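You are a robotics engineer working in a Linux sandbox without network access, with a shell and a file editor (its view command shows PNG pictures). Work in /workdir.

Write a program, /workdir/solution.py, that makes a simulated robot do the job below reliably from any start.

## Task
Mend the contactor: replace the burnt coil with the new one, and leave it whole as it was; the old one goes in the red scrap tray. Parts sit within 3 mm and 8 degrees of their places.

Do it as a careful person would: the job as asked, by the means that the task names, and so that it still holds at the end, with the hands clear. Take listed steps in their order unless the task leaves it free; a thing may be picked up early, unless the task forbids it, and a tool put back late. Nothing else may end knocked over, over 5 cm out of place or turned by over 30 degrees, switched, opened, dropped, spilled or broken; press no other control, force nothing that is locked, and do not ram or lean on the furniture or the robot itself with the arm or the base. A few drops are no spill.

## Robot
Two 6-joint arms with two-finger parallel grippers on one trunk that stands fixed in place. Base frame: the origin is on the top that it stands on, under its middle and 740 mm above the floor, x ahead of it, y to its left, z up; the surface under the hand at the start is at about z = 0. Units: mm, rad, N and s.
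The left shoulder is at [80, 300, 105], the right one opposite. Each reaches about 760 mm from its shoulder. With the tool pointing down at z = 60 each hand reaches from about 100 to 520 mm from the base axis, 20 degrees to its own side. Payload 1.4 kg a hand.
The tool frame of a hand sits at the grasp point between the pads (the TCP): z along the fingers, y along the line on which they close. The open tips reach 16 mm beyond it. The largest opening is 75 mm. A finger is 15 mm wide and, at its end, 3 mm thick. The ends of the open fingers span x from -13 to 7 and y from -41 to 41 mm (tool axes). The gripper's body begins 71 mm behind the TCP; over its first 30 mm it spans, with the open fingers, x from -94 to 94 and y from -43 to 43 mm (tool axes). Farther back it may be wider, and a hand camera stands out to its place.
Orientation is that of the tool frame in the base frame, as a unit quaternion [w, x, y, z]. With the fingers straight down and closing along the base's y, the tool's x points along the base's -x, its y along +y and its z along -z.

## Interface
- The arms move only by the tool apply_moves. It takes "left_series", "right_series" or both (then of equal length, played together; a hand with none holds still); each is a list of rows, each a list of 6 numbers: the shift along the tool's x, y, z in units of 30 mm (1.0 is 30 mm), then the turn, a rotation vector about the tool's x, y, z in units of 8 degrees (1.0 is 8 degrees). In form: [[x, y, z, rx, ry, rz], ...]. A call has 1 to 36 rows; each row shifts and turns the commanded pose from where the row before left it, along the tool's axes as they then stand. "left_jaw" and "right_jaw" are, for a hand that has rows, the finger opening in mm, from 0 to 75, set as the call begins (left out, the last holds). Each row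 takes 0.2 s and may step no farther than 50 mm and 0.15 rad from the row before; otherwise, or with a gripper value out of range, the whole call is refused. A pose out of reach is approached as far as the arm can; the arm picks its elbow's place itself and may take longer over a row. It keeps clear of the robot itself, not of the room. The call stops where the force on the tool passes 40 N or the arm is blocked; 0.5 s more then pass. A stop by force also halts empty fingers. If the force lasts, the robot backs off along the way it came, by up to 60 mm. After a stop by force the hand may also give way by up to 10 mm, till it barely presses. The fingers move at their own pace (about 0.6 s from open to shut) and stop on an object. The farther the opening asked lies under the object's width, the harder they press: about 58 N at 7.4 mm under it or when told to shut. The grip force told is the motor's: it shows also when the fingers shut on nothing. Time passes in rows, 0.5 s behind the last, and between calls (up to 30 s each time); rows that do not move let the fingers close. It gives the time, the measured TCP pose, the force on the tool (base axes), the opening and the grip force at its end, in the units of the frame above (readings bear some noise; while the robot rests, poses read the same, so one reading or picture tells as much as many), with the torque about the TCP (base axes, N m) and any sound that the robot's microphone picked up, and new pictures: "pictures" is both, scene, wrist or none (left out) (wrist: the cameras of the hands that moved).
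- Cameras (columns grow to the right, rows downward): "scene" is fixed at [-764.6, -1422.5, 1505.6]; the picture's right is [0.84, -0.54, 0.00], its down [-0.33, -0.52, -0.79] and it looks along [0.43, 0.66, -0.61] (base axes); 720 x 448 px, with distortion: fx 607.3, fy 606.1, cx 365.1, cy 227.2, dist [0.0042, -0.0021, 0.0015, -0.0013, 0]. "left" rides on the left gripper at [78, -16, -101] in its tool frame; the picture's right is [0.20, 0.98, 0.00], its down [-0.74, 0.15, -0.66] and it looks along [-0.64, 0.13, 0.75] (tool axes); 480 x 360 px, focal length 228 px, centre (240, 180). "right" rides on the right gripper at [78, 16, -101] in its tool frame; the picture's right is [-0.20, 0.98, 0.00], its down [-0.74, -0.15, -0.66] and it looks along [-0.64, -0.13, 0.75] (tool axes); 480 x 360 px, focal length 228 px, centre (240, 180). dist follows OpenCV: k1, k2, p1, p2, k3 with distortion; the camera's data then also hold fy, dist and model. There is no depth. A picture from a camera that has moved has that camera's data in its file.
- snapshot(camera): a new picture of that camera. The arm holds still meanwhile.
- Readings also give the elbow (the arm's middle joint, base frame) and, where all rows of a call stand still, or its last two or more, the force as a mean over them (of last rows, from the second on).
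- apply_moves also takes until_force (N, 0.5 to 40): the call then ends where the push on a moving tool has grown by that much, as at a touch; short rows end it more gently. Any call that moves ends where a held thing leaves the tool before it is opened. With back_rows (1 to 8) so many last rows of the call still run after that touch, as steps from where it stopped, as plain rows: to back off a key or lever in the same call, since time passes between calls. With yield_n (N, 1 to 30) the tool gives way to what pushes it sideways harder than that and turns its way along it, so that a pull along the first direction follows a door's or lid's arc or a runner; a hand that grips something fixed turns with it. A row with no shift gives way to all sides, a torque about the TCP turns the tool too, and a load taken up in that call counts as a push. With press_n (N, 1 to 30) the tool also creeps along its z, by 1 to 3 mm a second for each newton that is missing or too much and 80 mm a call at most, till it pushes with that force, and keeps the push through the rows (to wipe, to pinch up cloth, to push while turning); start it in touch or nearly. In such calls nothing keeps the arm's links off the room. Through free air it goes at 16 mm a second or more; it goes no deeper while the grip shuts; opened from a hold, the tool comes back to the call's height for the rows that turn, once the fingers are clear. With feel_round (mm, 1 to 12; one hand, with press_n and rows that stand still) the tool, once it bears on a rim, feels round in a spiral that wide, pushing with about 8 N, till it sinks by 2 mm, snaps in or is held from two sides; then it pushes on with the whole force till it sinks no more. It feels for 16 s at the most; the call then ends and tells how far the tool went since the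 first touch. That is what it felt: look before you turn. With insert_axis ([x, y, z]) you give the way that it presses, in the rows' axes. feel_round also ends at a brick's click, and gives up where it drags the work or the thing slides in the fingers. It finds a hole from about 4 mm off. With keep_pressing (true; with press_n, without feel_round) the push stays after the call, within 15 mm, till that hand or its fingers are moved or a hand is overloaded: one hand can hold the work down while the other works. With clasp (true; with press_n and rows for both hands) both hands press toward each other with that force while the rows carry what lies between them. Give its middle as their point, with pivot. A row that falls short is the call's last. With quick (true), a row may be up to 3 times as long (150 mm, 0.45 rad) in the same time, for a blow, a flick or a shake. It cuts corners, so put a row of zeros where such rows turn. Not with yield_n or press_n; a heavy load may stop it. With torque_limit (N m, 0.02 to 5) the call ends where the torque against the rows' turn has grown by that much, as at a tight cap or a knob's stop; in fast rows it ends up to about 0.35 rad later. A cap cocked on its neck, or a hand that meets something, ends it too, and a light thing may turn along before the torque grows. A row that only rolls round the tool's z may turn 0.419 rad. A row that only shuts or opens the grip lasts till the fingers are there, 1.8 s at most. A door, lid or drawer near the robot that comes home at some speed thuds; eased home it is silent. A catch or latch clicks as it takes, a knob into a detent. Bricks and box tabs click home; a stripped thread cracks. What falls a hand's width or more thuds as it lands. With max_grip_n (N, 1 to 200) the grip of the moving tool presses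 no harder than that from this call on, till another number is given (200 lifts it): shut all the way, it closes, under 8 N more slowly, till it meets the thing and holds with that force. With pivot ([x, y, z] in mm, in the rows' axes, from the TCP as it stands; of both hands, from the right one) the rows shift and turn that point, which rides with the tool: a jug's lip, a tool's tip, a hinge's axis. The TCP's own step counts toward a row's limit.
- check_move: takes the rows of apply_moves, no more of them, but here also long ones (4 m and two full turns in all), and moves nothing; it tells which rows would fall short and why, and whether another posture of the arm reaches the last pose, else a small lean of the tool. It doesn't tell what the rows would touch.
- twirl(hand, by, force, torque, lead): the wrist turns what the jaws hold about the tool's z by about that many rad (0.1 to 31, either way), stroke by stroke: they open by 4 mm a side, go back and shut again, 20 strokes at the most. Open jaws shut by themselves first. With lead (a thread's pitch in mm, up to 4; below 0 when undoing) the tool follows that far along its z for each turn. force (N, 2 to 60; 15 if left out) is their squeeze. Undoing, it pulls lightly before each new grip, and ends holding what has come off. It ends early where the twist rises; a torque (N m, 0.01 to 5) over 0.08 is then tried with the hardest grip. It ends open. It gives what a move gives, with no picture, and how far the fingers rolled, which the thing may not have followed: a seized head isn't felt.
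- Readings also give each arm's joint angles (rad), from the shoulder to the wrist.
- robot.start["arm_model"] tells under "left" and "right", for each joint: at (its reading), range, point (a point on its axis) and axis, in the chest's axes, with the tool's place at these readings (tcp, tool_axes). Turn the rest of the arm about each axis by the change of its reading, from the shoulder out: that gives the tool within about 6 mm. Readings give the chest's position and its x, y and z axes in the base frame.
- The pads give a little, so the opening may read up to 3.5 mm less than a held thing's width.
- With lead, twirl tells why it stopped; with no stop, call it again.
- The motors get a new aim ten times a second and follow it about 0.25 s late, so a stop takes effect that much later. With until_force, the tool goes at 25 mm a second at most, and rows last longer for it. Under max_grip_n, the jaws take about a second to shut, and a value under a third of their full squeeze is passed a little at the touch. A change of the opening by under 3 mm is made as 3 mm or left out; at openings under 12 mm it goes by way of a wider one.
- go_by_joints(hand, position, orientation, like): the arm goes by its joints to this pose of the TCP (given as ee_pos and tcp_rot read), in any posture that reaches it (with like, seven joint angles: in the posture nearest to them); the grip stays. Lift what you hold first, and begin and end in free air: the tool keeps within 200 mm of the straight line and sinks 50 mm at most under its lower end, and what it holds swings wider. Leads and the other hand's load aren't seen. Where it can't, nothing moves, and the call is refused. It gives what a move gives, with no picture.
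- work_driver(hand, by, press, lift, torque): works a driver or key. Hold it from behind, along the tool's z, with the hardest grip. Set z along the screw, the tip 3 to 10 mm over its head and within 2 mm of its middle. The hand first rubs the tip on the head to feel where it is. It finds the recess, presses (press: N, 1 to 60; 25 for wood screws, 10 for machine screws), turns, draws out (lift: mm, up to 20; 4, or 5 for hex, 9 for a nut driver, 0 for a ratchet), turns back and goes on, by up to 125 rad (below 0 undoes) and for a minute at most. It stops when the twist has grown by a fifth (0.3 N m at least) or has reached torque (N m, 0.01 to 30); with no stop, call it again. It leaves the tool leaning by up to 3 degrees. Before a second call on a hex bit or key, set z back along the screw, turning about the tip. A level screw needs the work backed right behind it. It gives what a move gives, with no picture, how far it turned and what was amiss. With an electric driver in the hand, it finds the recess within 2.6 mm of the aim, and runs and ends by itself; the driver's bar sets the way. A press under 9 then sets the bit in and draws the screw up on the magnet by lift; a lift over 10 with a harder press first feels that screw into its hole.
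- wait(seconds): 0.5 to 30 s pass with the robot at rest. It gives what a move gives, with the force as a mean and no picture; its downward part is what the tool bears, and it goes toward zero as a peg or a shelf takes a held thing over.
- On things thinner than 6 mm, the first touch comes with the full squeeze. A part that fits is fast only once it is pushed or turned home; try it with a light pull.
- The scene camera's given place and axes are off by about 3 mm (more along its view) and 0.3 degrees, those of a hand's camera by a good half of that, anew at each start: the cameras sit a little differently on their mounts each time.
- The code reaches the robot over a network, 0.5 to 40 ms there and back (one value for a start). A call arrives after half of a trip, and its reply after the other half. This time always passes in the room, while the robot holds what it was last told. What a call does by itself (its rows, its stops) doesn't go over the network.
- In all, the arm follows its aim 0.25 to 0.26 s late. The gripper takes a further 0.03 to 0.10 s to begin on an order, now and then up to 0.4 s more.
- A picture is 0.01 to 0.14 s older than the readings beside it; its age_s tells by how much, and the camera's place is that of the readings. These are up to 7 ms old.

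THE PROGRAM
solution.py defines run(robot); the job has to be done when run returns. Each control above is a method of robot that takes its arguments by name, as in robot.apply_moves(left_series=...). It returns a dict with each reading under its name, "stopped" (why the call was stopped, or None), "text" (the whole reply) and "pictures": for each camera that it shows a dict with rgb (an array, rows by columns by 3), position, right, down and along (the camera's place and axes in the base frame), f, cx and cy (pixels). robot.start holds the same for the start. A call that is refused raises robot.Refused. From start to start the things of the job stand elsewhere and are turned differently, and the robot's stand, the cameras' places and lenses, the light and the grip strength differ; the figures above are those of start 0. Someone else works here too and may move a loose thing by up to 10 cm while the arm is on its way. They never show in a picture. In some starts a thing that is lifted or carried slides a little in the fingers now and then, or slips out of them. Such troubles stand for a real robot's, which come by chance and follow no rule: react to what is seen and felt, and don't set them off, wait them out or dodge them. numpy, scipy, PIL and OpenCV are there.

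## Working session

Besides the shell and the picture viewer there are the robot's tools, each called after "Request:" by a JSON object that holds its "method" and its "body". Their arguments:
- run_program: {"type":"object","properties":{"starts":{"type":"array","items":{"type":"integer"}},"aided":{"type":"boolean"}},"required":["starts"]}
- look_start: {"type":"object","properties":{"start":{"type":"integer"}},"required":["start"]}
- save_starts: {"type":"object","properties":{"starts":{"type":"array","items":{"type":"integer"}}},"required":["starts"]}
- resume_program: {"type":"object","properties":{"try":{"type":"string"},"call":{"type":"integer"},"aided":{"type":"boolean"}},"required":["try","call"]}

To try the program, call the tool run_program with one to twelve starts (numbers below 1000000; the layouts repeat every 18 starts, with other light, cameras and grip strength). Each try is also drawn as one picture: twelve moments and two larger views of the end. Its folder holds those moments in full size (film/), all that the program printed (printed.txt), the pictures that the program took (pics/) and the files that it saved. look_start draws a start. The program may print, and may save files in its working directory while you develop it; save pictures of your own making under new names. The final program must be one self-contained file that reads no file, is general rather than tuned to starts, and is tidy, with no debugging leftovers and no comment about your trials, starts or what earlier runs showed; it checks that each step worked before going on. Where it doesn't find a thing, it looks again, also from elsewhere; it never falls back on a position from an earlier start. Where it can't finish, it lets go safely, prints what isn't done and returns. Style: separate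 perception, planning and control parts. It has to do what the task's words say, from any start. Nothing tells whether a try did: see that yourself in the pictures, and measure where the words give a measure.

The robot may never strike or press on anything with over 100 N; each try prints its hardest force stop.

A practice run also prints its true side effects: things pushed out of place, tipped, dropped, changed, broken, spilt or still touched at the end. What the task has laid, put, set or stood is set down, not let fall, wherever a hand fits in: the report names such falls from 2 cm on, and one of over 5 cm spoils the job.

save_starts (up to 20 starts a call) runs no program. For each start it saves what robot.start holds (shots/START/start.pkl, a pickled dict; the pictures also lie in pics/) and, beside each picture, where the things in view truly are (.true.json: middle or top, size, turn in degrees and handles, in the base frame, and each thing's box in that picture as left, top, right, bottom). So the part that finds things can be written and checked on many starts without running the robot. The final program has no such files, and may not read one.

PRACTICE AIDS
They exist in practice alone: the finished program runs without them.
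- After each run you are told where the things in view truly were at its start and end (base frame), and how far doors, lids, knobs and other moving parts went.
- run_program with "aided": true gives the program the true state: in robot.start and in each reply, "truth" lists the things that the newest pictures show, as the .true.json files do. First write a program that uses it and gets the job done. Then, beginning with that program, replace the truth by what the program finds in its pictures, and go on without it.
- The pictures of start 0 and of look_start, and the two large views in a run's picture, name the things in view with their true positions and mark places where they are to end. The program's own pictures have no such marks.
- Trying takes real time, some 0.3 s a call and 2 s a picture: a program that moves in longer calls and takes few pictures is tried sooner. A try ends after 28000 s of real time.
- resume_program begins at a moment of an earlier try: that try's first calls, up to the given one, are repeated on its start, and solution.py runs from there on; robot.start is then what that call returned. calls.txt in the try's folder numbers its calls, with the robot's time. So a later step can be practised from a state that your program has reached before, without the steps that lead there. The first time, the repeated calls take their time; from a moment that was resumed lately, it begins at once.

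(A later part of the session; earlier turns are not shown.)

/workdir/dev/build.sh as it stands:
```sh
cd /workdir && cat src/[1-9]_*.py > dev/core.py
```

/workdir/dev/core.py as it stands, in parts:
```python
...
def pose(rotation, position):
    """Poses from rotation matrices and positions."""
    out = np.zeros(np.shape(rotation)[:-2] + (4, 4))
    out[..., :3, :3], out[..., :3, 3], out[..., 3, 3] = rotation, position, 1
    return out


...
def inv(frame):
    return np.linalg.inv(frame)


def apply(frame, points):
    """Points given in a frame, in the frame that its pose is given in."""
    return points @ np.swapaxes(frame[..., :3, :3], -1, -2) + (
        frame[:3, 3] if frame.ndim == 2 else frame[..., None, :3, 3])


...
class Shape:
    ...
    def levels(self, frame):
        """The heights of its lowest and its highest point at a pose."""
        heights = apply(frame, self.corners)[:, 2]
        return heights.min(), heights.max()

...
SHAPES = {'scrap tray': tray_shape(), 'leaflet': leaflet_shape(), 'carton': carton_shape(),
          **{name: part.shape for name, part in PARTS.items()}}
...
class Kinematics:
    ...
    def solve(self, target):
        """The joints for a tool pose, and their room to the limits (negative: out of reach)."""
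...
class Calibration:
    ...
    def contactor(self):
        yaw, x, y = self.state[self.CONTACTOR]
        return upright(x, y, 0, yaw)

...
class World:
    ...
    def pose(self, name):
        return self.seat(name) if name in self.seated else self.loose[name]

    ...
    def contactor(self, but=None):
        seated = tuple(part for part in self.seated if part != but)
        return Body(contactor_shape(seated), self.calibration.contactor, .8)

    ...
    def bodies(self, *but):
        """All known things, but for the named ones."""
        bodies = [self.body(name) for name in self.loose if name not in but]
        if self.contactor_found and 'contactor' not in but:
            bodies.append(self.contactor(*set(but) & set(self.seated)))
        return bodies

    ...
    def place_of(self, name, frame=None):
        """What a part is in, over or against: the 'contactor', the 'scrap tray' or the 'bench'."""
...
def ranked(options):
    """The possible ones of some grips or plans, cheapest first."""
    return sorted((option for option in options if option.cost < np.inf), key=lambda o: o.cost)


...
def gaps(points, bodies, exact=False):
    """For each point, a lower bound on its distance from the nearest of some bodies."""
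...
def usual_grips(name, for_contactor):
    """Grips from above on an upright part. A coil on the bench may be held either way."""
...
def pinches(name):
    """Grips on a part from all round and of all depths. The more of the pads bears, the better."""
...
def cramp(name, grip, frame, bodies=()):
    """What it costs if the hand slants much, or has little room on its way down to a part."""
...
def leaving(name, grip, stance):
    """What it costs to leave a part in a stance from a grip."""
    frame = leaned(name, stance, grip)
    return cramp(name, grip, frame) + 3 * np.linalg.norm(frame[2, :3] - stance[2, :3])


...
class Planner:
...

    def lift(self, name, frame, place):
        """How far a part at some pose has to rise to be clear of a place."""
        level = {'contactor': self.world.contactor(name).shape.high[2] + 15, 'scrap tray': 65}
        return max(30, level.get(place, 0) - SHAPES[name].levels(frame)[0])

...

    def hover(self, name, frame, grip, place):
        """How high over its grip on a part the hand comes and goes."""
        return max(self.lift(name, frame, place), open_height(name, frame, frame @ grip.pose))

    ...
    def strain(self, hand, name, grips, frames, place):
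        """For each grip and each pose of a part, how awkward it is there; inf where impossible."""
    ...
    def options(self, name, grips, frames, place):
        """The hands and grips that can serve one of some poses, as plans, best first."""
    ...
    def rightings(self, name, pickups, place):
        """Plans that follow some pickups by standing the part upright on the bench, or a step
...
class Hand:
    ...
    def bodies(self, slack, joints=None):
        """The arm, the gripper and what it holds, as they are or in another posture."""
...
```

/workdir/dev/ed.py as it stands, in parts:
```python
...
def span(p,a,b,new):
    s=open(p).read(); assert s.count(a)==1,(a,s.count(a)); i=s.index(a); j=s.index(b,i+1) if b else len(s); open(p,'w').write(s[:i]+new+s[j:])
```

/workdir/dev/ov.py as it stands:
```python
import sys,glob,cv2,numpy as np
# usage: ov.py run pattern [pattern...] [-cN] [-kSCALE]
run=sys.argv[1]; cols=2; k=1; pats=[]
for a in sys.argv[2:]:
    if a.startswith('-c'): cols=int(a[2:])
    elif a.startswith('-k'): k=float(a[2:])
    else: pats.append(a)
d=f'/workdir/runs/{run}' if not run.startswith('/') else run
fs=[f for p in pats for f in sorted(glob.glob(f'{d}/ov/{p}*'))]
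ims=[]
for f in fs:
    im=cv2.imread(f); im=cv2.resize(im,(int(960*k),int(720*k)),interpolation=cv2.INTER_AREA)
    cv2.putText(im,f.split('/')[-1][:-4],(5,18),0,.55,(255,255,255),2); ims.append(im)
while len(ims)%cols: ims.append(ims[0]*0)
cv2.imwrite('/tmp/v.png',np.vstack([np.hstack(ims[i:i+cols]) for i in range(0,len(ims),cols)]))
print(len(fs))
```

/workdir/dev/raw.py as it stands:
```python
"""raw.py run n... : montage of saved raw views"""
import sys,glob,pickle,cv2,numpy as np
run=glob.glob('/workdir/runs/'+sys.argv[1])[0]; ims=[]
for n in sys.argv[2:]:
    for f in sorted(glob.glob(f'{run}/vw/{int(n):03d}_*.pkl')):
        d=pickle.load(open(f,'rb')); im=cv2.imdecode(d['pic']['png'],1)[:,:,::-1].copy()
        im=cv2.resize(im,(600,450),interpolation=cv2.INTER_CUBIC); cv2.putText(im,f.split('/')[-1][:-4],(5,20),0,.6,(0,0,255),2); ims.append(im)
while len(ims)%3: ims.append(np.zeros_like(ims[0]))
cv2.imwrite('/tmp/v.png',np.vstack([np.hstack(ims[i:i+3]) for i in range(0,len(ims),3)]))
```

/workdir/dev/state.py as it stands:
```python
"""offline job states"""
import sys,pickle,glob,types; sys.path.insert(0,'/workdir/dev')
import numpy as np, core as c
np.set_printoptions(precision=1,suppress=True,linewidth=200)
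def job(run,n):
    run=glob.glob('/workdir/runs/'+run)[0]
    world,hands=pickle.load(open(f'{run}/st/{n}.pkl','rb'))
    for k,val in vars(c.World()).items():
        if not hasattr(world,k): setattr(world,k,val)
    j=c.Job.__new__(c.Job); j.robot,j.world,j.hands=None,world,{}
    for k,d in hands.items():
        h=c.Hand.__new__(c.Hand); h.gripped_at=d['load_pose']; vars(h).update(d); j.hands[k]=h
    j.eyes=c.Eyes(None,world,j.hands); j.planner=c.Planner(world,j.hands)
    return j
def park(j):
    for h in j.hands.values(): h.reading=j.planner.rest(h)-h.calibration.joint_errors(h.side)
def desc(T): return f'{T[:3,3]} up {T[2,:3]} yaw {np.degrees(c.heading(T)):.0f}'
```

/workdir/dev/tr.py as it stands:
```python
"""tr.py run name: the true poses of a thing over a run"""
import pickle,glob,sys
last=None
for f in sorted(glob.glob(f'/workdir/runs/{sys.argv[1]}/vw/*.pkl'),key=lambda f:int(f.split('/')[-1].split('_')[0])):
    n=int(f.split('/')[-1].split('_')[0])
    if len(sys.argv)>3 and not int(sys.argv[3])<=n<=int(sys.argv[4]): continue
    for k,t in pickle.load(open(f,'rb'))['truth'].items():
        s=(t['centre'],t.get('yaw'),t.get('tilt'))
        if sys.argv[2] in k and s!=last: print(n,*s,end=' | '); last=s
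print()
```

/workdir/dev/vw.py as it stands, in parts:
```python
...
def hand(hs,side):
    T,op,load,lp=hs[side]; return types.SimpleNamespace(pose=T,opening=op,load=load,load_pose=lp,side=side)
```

```bash
cd /workdir/dev; export OMP_NUM_THREADS=1 OPENBLAS_NUM_THREADS=1; cat > t.py <<'E'
from state import *
j=job('033_start113',296); w=j.world; P=j.planner; name='cover'
print(w.lost.keys(), w.loose.keys())
w.put(name,w.lost[name]); frame=w.pose(name); print(frame); print(w.place_of(name))
print(c.apply(c.inv(w.calibration.contactor)@frame,c.SHAPES[name].centre))
near=[b._replace(slack=min(b.slack,2)) for b in w.bodies(name) if c.gaps([frame[:3,3]],[b])[0]<160]
print(len(near))
own=[c.Body(c.SHAPES[name],frame)]
for tag,bs in (('none',()),('own',own),('all',near+own)):
    grips=c.ranked(g._replace(cost=g.cost+c.cramp(name,g,frame,bs)) for g in c.usual_grips(name,True)+c.pinches(name))
    print(tag,len(grips))
for g in grips[:40]:
    T=frame@g.pose; print(round(g.cost,1),g.width,T[:3,3],T[:3,2],T[:3,0],[round(float(P.strain(h,name,[g],frame[None],w.place_of(name))[0,0]),1) for h in j.hands.values()], [round(float(h.arm.solve(T)[1]),2) for h in j.hands.values()], [round(c.leaving(name,g,s),1) for s in c.SHAPES[name].stances])
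pick=P.options(name,grips,frame[None],w.place_of(name)); print(len(pick))
print(len(P.rightings(name,pick,'bench')))
for s in c.SHAPES[name].stances: print(s[2])
E
python t.py
```

```text
dict_keys(['cover']) dict_keys(['leaflet', 'scrap tray', 'burnt coil'])
[[  0.5   0.    0.9 268.5]
 [  0.9   0.1  -0.5 -34.4]
 [ -0.1   1.    0.   35.8]
 [  0.    0.    0.    1. ]]
contactor
[ 2.9 94.2 37.2]
2
none 92
own 92
all 54
9.5 44 [339.9 -74.2  45.4] [-0.  -0.1 -1. ] [-0.9  0.5 -0. ] [inf, inf] [0.09, 0.35] [np.float64(inf), np.float64(inf), np.float64(0.8), np.float64(inf), np.float64(inf), np.float64(inf)]
9.6 44 [339.9 -73.9  48.4] [-0.  -0.1 -1. ] [-0.9  0.5 -0. ] [inf, inf] [0.07, 0.34] [np.float64(inf), np.float64(inf), np.float64(0.7), np.float64(inf), np.float64(inf), np.float64(inf)]
9.7 44 [339.9 -73.7  51.4] [-0.  -0.1 -1. ] [-0.9  0.5 -0. ] [inf, inf] [0.05, 0.33] [np.float64(inf), np.float64(inf), np.float64(0.6), np.float64(inf), np.float64(inf), np.float64(inf)]
9.8 44 [345.  -76.1  56. ] [-0.3  0.1 -1. ] [-0.8  0.5  0.3] [inf, inf] [-1.0, 0.14] [np.float64(2.9), np.float64(inf), np.float64(0.7), np.float64(inf), np.float64(inf), np.float64(inf)]
9.8 44 [343.4 -75.2  56.7] [-0.2  0.  -1. ] [-0.8  0.5  0.2] [inf, inf] [-1.0, 0.2] [np.float64(inf), np.float64(inf), np.float64(0.6), np.float64(inf), np.float64(inf), np.float64(inf)]
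9.8 44 [345.8 -76.3  58.9] [-0.3  0.1 -1. ] [-0.8  0.5  0.3] [inf, inf] [-1.0, 0.13] [np.float64(2.9), np.float64(inf), np.float64(0.6), np.float64(inf), np.float64(inf), np.float64(inf)]
9.8 44 [344.  -75.2  59.6] [-0.2  0.  -1. ] [-0.8  0.5  0.2] [inf, inf] [-1.0, 0.19] [np.float64(inf), np.float64(inf), np.float64(0.5), np.float64(inf), np.float64(inf), np.float64(inf)]
10.0 44 [346.5 -77.1  55.2] [-0.4  0.1 -0.9] [-0.8  0.5  0.4] [inf, inf] [-1.0, 0.07] [np.float64(2.5), np.float64(inf), np.float64(0.8), np.float64(inf), np.float64(inf), np.float64(inf)]
10.0 44 [341.7 -74.2  57.1] [-0.1 -0.  -1. ] [-0.9  0.5  0.1] [inf, inf] [-1.0, 0.26] [np.float64(inf), np.float64(inf), np.float64(0.5), np.float64(inf), np.float64(inf), np.float64(inf)]
10.1 44 [340.  -73.4  54.4] [-0.  -0.1 -1. ] [-0.9  0.5 -0. ] [inf, inf] [0.04, 0.32] [np.float64(inf), np.float64(inf), np.float64(0.5), np.float64(inf), np.float64(inf), np.float64(inf)]
10.1 44 [342.  -74.1  60.1] [-0.1 -0.  -1. ] [-0.9  0.5  0.1] [inf, inf] [-1.0, 0.24] [np.float64(inf), np.float64(inf), np.float64(0.5), np.float64(inf), np.float64(inf), np.float64(inf)]
10.2 44 [341.4 -74.3  54.2] [-0.1 -0.  -1. ] [-0.9  0.5  0.1] [inf, inf] [-1.0, 0.27] [np.float64(inf), np.float64(inf), np.float64(0.5), np.float64(inf), np.float64(inf), np.float64(inf)]
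10.2 44 [344.5 -75.3  62.6] [-0.2  0.  -1. ] [-0.8  0.5  0.2] [inf, inf] [-1.0, 0.18] [np.float64(inf), np.float64(inf), np.float64(0.5), np.float64(inf), np.float64(inf), np.float64(inf)]
10.3 44 [342.8 -75.1  53.7] [-0.2  0.  -1. ] [-0.8  0.5  0.2] [inf, inf] [-1.0, 0.21] [np.float64(inf), np.float64(inf), np.float64(0.6), np.float64(inf), np.float64(inf), np.float64(inf)]
10.3 44 [340.  -73.2  57.4] [-0.  -0.1 -1. ] [-0.9  0.5 -0. ] [inf, inf] [0.02, 0.31] [np.float64(inf), np.float64(inf), np.float64(0.5), np.float64(inf), np.float64(inf), np.float64(inf)]
10.3 44 [347.6 -77.5  58. ] [-0.4  0.1 -0.9] [-0.8  0.5  0.4] [inf, inf] [-1.0, 0.06] [np.float64(2.5), np.float64(inf), np.float64(0.8), np.float64(inf), np.float64(inf), np.float64(inf)]
10.4 44 [344.2 -75.9  53.2] [-0.3  0.1 -1. ] [-0.8  0.5  0.3] [inf, inf] [-1.0, 0.15] [np.float64(2.9), np.float64(inf), np.float64(0.7), np.float64(inf), np.float64(inf), np.float64(inf)]
10.5 44 [346.7 -76.6  61.8] [-0.3  0.1 -1. ] [-0.8  0.5  0.3] [inf, inf] [-1.0, 0.11] [np.float64(2.9), np.float64(inf), np.float64(0.6), np.float64(inf), np.float64(inf), np.float64(inf)]
10.5 44 [341.1 -74.4  51.2] [-0.1 -0.  -1. ] [-0.9  0.5  0.1] [inf, inf] [-1.0, 0.28] [np.float64(inf), np.float64(inf), np.float64(0.6), np.float64(inf), np.float64(inf), np.float64(inf)]
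10.6 44 [345.5 -76.7  52.4] [-0.4  0.1 -0.9] [-0.8  0.5  0.4] [inf, inf] [-1.0, 0.09] [np.float64(2.5), np.float64(inf), np.float64(0.9), np.float64(inf), np.float64(inf), np.float64(inf)]
10.7 44 [342.3 -74.   63.1] [-0.1 -0.  -1. ] [-0.9  0.5  0.1] [inf, inf] [-1.0, 0.23] [np.float64(inf), np.float64(inf), np.float64(0.4), np.float64(inf), np.float64(inf), np.float64(inf)]
10.9 44 [340.  -72.9  60.4] [-0.  -0.1 -1. ] [-0.9  0.5 -0. ] [inf, inf] [-0.0, 0.3] [np.float64(inf), np.float64(inf), np.float64(0.4), np.float64(inf), np.float64(inf), np.float64(inf)]
11.2 44 [340.8 -74.5  48.2] [-0.1 -0.  -1. ] [-0.9  0.5  0.1] [inf, inf] [-1.0, 0.29] [np.float64(inf), np.float64(inf), np.float64(0.7), np.float64(inf), np.float64(inf), np.float64(inf)]
11.4 44 [342.2 -75.   50.8] [-0.2  0.  -1. ] [-0.8  0.5  0.2] [inf, inf] [-1.0, 0.22] [np.float64(inf), np.float64(inf), np.float64(0.7), np.float64(inf), np.float64(inf), np.float64(inf)]
11.4 44 [345.1 -75.3  65.5] [-0.2  0.  -1. ] [-0.8  0.5  0.2] [inf, inf] [-1.0, 0.16] [np.float64(inf), np.float64(inf), np.float64(0.5), np.float64(inf), np.float64(inf), np.float64(inf)]
11.5 44 [348.7 -77.8  60.7] [-0.4  0.1 -0.9] [-0.8  0.5  0.4] [inf, inf] [-1.0, 0.05] [np.float64(2.5), np.float64(inf), np.float64(0.8), np.float64(inf), np.float64(inf), np.float64(inf)]
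11.7 44 [342.6 -73.9  66.1] [-0.1 -0.  -1. ] [-0.9  0.5  0.1] [inf, inf] [-1.0, 0.22] [np.float64(inf), np.float64(inf), np.float64(0.4), np.float64(inf), np.float64(inf), np.float64(inf)]
11.9 44 [340.1 -72.7  63.4] [-0.  -0.1 -1. ] [-0.9  0.5 -0. ] [inf, inf] [-0.02, 0.28] [np.float64(inf), np.float64(inf), np.float64(0.4), np.float64(inf), np.float64(inf), np.float64(inf)]
12.1 44 [346.3 -76.6  58.7] [-0.4  0.2 -0.9] [ 0.7 -0.5 -0.5] [inf, inf] [-1.0, -0.03] [np.float64(2.2), np.float64(inf), np.float64(1.0), np.float64(inf), np.float64(inf), np.float64(inf)]
12.2 44 [347.5 -76.8  64.6] [-0.3  0.1 -1. ] [-0.8  0.5  0.3] [inf, inf] [-1.0, 0.1] [np.float64(2.9), np.float64(inf), np.float64(0.6), np.float64(inf), np.float64(inf), np.float64(inf)]
12.3 44 [343.3 -75.7  50.3] [-0.3  0.1 -1. ] [-0.8  0.5  0.3] [inf, inf] [-1.0, 0.16] [np.float64(2.9), np.float64(inf), np.float64(0.8), np.float64(inf), np.float64(inf), np.float64(inf)]
12.3 44 [347.7 -77.2  61.3] [-0.4  0.2 -0.9] [ 0.7 -0.5 -0.5] [inf, inf] [-1.0, -0.03] [np.float64(2.2), np.float64(inf), np.float64(1.0), np.float64(inf), np.float64(inf), np.float64(inf)]
12.8 44 [340.1 -72.4  66.4] [-0.  -0.1 -1. ] [-0.9  0.5 -0. ] [inf, inf] [-0.05, 0.27] [np.float64(inf), np.float64(inf), np.float64(0.4), np.float64(inf), np.float64(inf), np.float64(inf)]
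13.2 44 [346.7 -77.5  51.5] [-0.4  0.2 -0.9] [-0.7  0.5  0.5] [inf, inf] [-1.0, 0.01] [np.float64(2.2), np.float64(inf), np.float64(1.1), np.float64(inf), np.float64(inf), np.float64(inf)]
13.5 44 [349.8 -78.2  63.5] [-0.4  0.1 -0.9] [-0.8  0.5  0.4] [inf, inf] [-1.0, 0.03] [np.float64(2.5), np.float64(inf), np.float64(0.7), np.float64(inf), np.float64(inf), np.float64(inf)]
13.5 44 [348.  -78.   54.2] [-0.4  0.2 -0.9] [-0.7  0.5  0.5] [inf, inf] [-1.0, 0.0] [np.float64(2.2), np.float64(inf), np.float64(1.1), np.float64(inf), np.float64(inf), np.float64(inf)]
13.8 44 [342.9 -73.8  69.1] [-0.1 -0.  -1. ] [-0.9  0.5  0.1] [inf, inf] [-1.0, 0.21] [np.float64(inf), np.float64(inf), np.float64(0.4), np.float64(inf), np.float64(inf), np.float64(inf)]
14.1 44 [346.7 -76.3  65. ] [-0.4  0.1 -0.9] [ 0.8 -0.5 -0.4] [inf, inf] [-1.0, 0.04] [np.float64(2.5), np.float64(inf), np.float64(0.7), np.float64(inf), np.float64(inf), np.float64(inf)]
14.2 44 [345.7 -75.4  68.5] [-0.2  0.  -1. ] [-0.8  0.5  0.2] [inf, inf] [-1.0, 0.15] [np.float64(inf), np.float64(inf), np.float64(0.4), np.float64(inf), np.float64(inf), np.float64(inf)]
14.4 44 [349.3 -78.5  56.8] [-0.4  0.2 -0.9] [-0.7  0.5  0.5] [inf, inf] [-1.0, -0.01] [np.float64(2.2), np.float64(inf), np.float64(1.0), np.float64(inf), np.float64(inf), np.float64(inf)]
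0
0
[0. 0. 1. 0.]
[ 1.  0.  0. 50.]
[ 0.  1.  0. 29.]
[ 0. -1.  0. 29.]
[-1.  0.  0. 50.]
[-0.   0.  -1.  88.1]
```

```bash
cd /workdir/dev; export OMP_NUM_THREADS=1 OPENBLAS_NUM_THREADS=1; cat > t3.py <<'E'
from ed import *
span(P,"    def lift(self, name, frame, place):","    def hover(self",'''    def _depth(self, name, frame, place):
        """How far a part at some pose has to rise to be clear of a place.

        Beside the contactor's stack, it only has to clear the plate and the base."""
        shape, base, _ = self.world.contactor(name)
        middle = apply(inv(base) @ frame, SHAPES[name].centre)
        stack = shape.high[2] + 15 if (np.abs(middle[:2]) < (60, 39)).all() else 45
        level = {'contactor': stack, 'scrap tray': 65, 'bench': 30}[place]
        return level - SHAPES[name].levels(frame)[0]

    def lift(self, name, frame, place):
        """How high over its pose at a place a part comes and goes."""
        return max(30, self._depth(name, frame, place))

    def escape(self, hand):
        """How far a laden hand has to rise for its load to be clear of what is under it."""
        name, frame = hand.load, hand.held_pose
        return self._depth(name, frame, self.world.place_of(name, frame))

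''')
E
cat ed.py; python t3.py; sh build.sh; sed -n '/def _depth/,/def dip/p' core.py; python t.py | cut -c1-110 | (head -14; tail -9)
```

```text
G,P,L,C,J=['/workdir/src/'+n for n in ('1_geometry.py','2_perception.py','3_planning.py','4_control.py','5_job.py')]
H='/workdir/dev/hooks.py'
def sub(p,a,b,n=1):
    s=open(p).read(); assert s.count(a)>=1,(p,a); assert n!=1 or s.count(a)==1,(p,a,s.count(a)); open(p,'w').write(s.replace(a,b))
def span(p,a,b,new):
    s=open(p).read(); assert s.count(a)==1,(a,s.count(a)); i=s.index(a); j=s.index(b,i+1) if b else len(s); open(p,'w').write(s[:i]+new+s[j:])
dict_keys(['cover']) dict_keys(['leaflet', 'scrap tray', 'burnt coil'])
[[  0.5   0.    0.9 268.5]
 [  0.9   0.1  -0.5 -34.4]
 [ -0.1   1.    0.   35.8]
 [  0.    0.    0.    1. ]]
contactor
[ 2.9 94.2 37.2]
2
none 92
own 92
all 54
9.5 44 [339.9 -74.2  45.4] [-0.  -0.1 -1. ] [-0.9  0.5 -0. ] [inf, inf] [0.09, 0.35] [np.float64(inf), np.floa
9.6 44 [339.9 -73.9  48.4] [-0.  -0.1 -1. ] [-0.9  0.5 -0. ] [inf, inf] [0.07, 0.34] [np.float64(inf), np.floa
9.7 44 [339.9 -73.7  51.4] [-0.  -0.1 -1. ] [-0.9  0.5 -0. ] [inf, inf] [0.05, 0.33] [np.float64(inf), np.floa
14.4 44 [349.3 -78.5  56.8] [-0.4  0.2 -0.9] [-0.7  0.5  0.5] [inf, inf] [-1.0, -0.01] [np.float64(2.2), np.fl
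0
0
[0. 0. 1. 0.]
[ 1.  0.  0. 50.]
[ 0.  1.  0. 29.]
[ 0. -1.  0. 29.]
[-1.  0.  0. 50.]
[-0.   0.  -1.  88.1]Traceback (most recent call last):
  File "/workdir/dev/t3.py", line 2, in <module>
    span(P,"    def lift(self, name, frame, place):","    def hover(self",'''    def _depth(self, name, frame, place):
    ~~~~^^^^^^^^^^^^^^^^^^^^^^^^^^^^^^^^^^^^^^^^^^^^^^^^^^^^^^^^^^^^^^^^^^^^^^^^^^^^^^^^^^^^^^^^^^^^^^^^^^^^^^^^^^^^^^
            """How far a part at some pose has to rise to be clear of a place.
            ^^^^^^^^^^^^^^^^^^^^^^^^^^^^^^^^^^^^^^^^^^^^^^^^^^^^^^^^^^^^^^^^^^
    ...<16 lines>...
    
    
    ''')
    ^^^^
  File "/workdir/dev/ed.py", line 6, in span
    s=open(p).read(); assert s.count(a)==1,(a,s.count(a)); i=s.index(a); j=s.index(b,i+1) if b else len(s); open(p,'w').write(s[:i]+new+s[j:])
                             ^^^^^^^^^^^^^
AssertionError: ('    def lift(self, name, frame, place):', 0)
```

```bash
cd /workdir/dev; n=$(grep -n TROUBLE ../runs/033_start110/log.txt | head -1 | cut -d: -f1); sed -n "$((n-50)),$((n+35))p" ../runs/033_start110/log.txt | grep -v "> " | cut -c1-210; python tr.py 033_start110 "red scrap tray" | head -20;  python tr.py 033_start110 "burnt coil" | tail -20
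```

```text
[116 t 223.9]      snapshot right
[116 t 223.9]      view right anchored=True q=0.71 n=437 innov [ 0.08  0.2  -0.38] [ 0.53 -1.22  1.46] True mah 3/130 q0=0.71 C=[350.09 109.77   0.  ] yaw 0.9 tilt 0.0
[116 t 223.9]      held burnt coil TrueSLID q 0.45 n 210 change [-0.42 22.54  0.05] [ 25.7   -0.91 -20.32] rel [19.68 -0.95 59.05] [-0.2  22.04  0.26] ERR [ 25.3   2.1 -22. ] yaw 1.2
[119 t 235.3]      snapshot right
[119 t 235.3]      view right anchored=False q=0.29 n=33 innov [0. 0. 0.] [0. 0. 0.] None C=[350.09 109.77   0.  ] yaw 0.9 tilt 0.0
[119 t 235.3]      held burnt coil True q 0.41 n 66 change [-0.14  0.12 -0.02] [0.04 0.51 0.26] rel [   7.24 -283.11   60.6 ] [ 0.62  5.55 91.49] ERR [ -1.7  38.7 -20.4] yaw 2.7
[120 t 235.3]          snapshot scene
[120 t 235.3]          view scene anchored=True q=0.71 n=263 innov [ 0.23  0.14 -0.42] [-0.27 -0.28  0.22] True mah 1/126 q0=0.72 C=[349.75 109.3    0.  ] yaw 0.7 tilt 0.0
[120 t 235.3]          locate scrap tray standing r25 merit 5.4 score 2.37 q 0.70 n 78 [ 368.56 -163.07   -1.29] yaw 0.4 tilt 0.2 up [-0.  0.  1.] ERR [-4.6 -2.6 -1.3] yaw -0.3 1.4s
[120 t 235.3]          locate scrap tray standing r159 merit 5.3 score 2.28 q 0.70 n 78 [ 368.47 -163.07   -1.18] yaw 0.5 tilt 0.2 up [-0.  0.  1.] ERR [-4.7 -2.6 -1.2] yaw -0.3 1.6s
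[132 t 259.8]        snapshot right
[132 t 259.8]        view right anchored=True q=0.41 n=184 innov [-1.26  3.54  0.68] [ -9.31  13.9  -11.8 ] True mah 14/66 q0=0.57 C=[351.79 111.37   0.  ] yaw 1.2 tilt 0.0
[132 t 259.8]        locate burnt coil fallen r33 merit -9.0 score -9.00 q 0.00 n 0 [0. 0. 0.] yaw 0.0 tilt 0.0 up [0. 0. 1.] ERR [-375.1  207.2   -2.9] yaw -2.2 2.2s
[132 t 259.8]        TROUBLE Trouble('the burnt coil does not show where it should')
[138 t 273.8]      snapshot right
[138 t 273.8]      view right anchored=False q=0.00 n=0 innov [0. 0. 0.] [0. 0. 0.] None C=[351.79 111.37   0.  ] yaw 1.2 tilt 0.0
[141 t 278.7]      snapshot right
[141 t 278.7]      view right anchored=True q=0.57 n=200 innov [-0.08 -0.03  0.17] [ 3.05  5.38 -2.76] True mah 2/78 q0=0.61 C=[352.1  111.55   0.  ] yaw 1.3 tilt 0.0
[142 t 278.7]      snapshot scene
[142 t 278.7]      view scene anchored=True q=0.72 n=266 innov [ 0.18  0.05 -0.48] [-0.47 -0.56  0.77] True mah 1/130 q0=0.73 C=[351.91 111.25   0.  ] yaw 1.2 tilt 0.0
[142 t 278.7]    locate armature standing r40 merit 5.3 score 3.92 q 0.67 n 67 [205.11 -71.28   0.85] yaw 120.7 tilt 0.0 up [-0.  0.  1.] ERR [-2.7  0.6 -0.1] yaw -0.5 0.9s
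[142 t 278.7]    locate armature standing r129 merit 5.3 score 3.86 q 0.66 n 67 [205.09 -71.27   0.82] yaw 120.8 tilt 0.0 up [-0.  0.  1.] ERR [-2.7  0.7 -0.1] yaw -0.4 1.1s
[142 t 278.7]    locate scrap tray standing r40 merit 6.4 score 2.78 q 0.77 n 168 [ 380.67 -162.83   -6.07] yaw 1.3 tilt 0.3 up [-0.   -0.01  1.  ] ERR [ 2.9  1.5 -6.1] yaw 0.0 2.3s
[142 t 278.7]    locate scrap tray standing r129 merit 6.4 score 2.78 q 0.73 n 230 [ 380.41 -163.27   -4.17] yaw 1.4 tilt 0.6 up [-0.01 -0.01  1.  ] ERR [ 2.8  1.  -4.2] yaw 0.2 2.3s
[142 t 278.7]    locate burnt coil fallen r232 merit 5.6 score 3.01 q 0.57 n 271 [ 382.98 -199.43    2.35] yaw 92.0 tilt 1.9 up [-0.03 -0.02  1.  ] ERR [ 3.2  0.2 -0.6] yaw -0.2 6.9s
0 [370.0, -170.0, 20.0] -90.0 0 | 132 [370.0, -176.0, 20.0] -90.0 0 | 
35 [350.0, 101.0, 46.0] -90.0 0 | 116 [350.0, 97.0, 95.0] -91.0 1 | 119 [360.0, -221.0, 96.0] -1.0 20 | 132 [371.0, -211.0, 18.0] 1.0 0 | 
```

```bash
cd /workdir/dev; export OMP_NUM_THREADS=1 OPENBLAS_NUM_THREADS=1; sed -i 's/^span(P,/span(L,/' t3.py; python t3.py; sh build.sh; python t.py | cut -c1-110 | (head -14; tail -9); python raw.py 033_start110 116; cp /tmp/v.png /tmp/v1.png; python ov.py 033_start110 116 119 132 -k0.7; grep -h "held burnt" ../runs/03[23]*/log.txt | awk '{print $0}' | sed 's/.*held burnt coil//' | cut -c1-30 | sort | uniq -c | sort -k4 -n | head -60
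```

```text
dict_keys(['cover']) dict_keys(['leaflet', 'scrap tray', 'burnt coil'])
[[  0.5   0.    0.9 268.5]
 [  0.9   0.1  -0.5 -34.4]
 [ -0.1   1.    0.   35.8]
 [  0.    0.    0.    1. ]]
contactor
[ 2.9 94.2 37.2]
2
none 92
own 92
all 54
9.5 44 [339.9 -74.2  45.4] [-0.  -0.1 -1. ] [-0.9  0.5 -0. ] [inf, 3.1] [0.09, 0.35] [np.float64(inf), np.floa
9.6 44 [339.9 -73.9  48.4] [-0.  -0.1 -1. ] [-0.9  0.5 -0. ] [inf, 3.1] [0.07, 0.34] [np.float64(inf), np.floa
9.7 44 [339.9 -73.7  51.4] [-0.  -0.1 -1. ] [-0.9  0.5 -0. ] [inf, 3.2] [0.05, 0.33] [np.float64(inf), np.floa
14.4 44 [349.3 -78.5  56.8] [-0.4  0.2 -0.9] [-0.7  0.5  0.5] [inf, inf] [-1.0, -0.01] [np.float64(2.2), np.fl
17
4
[0. 0. 1. 0.]
[ 1.  0.  0. 50.]
[ 0.  1.  0. 29.]
[ 0. -1.  0. 29.]
[-1.  0.  0. 50.]
[-0.   0.  -1.  88.1]
5
      1  TrueSLID q 0.34 n 213 change 
      1  True q 0.37 n 209 change [0.1
      1  True q 0.39 n 209 change [-0.
      1  True q 0.40 n 207 change [-0.
      1  True q 0.41 n 206 change [ 0.
      1  True q 0.41 n 66 change [-0.1
      1  True q 0.43 n 204 change [-0.
      1  True q 0.44 n 199 change [ 0.
      1  TrueSLID q 0.45 n 210 change 
      1  True q 0.47 n 203 change [-0.
      1  True q 0.47 n 212 change [-0.
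      1  True q 0.48 n 187 change [0.2
      1  True q 0.49 n 200 change [-0.
      1  True q 0.49 n 209 change [0.1
      1  True q 0.49 n 213 change [-0.
      1  True q 0.49 n 218 change [ 0.
      1  True q 0.50 n 203 change [-0.
      1  True q 0.50 n 214 change [ 0.
      1  True q 0.51 n 211 change [0.0
      1  True q 0.52 n 202 change [-0.
      1  True q 0.52 n 209 change [ 0.
      1  True q 0.52 n 210 change [-0.
      1  True q 0.52 n 211 change [-0.
      1  True q 0.53 n 209 change [ 0.
      1  True q 0.53 n 210 change [-0.
      1  True q 0.54 n 207 change [-0.
      1  True q 0.54 n 212 change [1.6
      2  True q 0.54 n 204 change [-0.
      1  True q 0.55 n 203 change [ 0.
      1  True q 0.55 n 203 change [-0.
      1  True q 0.55 n 204 change [ 0.
      1  True q 0.55 n 207 change [ 0.
      1  True q 0.55 n 213 change [ 0.
      5  True q 0.55 n 204 change [-0.
      1  True q 0.56 n 200 change [-0.
      1  True q 0.56 n 203 change [ 0.
      1  True q 0.56 n 207 change [0.1
      1  True q 0.56 n 213 change [-0.
      2  True q 0.56 n 203 change [-0.
      2  True q 0.56 n 204 change [0.0
      3  True q 0.56 n 204 change [ 0.
      7  True q 0.56 n 204 change [-0.
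      1  True q 0.57 n 203 change [-0.
      1  True q 0.57 n 209 change [ 0.
      1  True q 0.57 n 211 change [-0.
      1  True q 0.57 n 217 change [-0.
      2  True q 0.57 n 204 change [ 0.
      2  True q 0.57 n 204 change [-0.
      1  True q 0.58 n 202 change [-0.
      1  True q 0.58 n 203 change [ 0.
      2  True q 0.58 n 211 change [-0.
      1  True q 0.59 n 202 change [0.1
      1  True q 0.59 n 207 change [-0.
      1  True q 0.59 n 211 change [ 0.
      1  True q 0.59 n 212 change [ 0.
      1  True q 0.60 n 201 change [ 0.
      1  True q 0.60 n 209 change [ 0.
      1  True q 0.61 n 185 change [ 0.
      1  True q 0.61 n 206 change [0.1
      1  True q 0.62 n 204 change [ 0.
```

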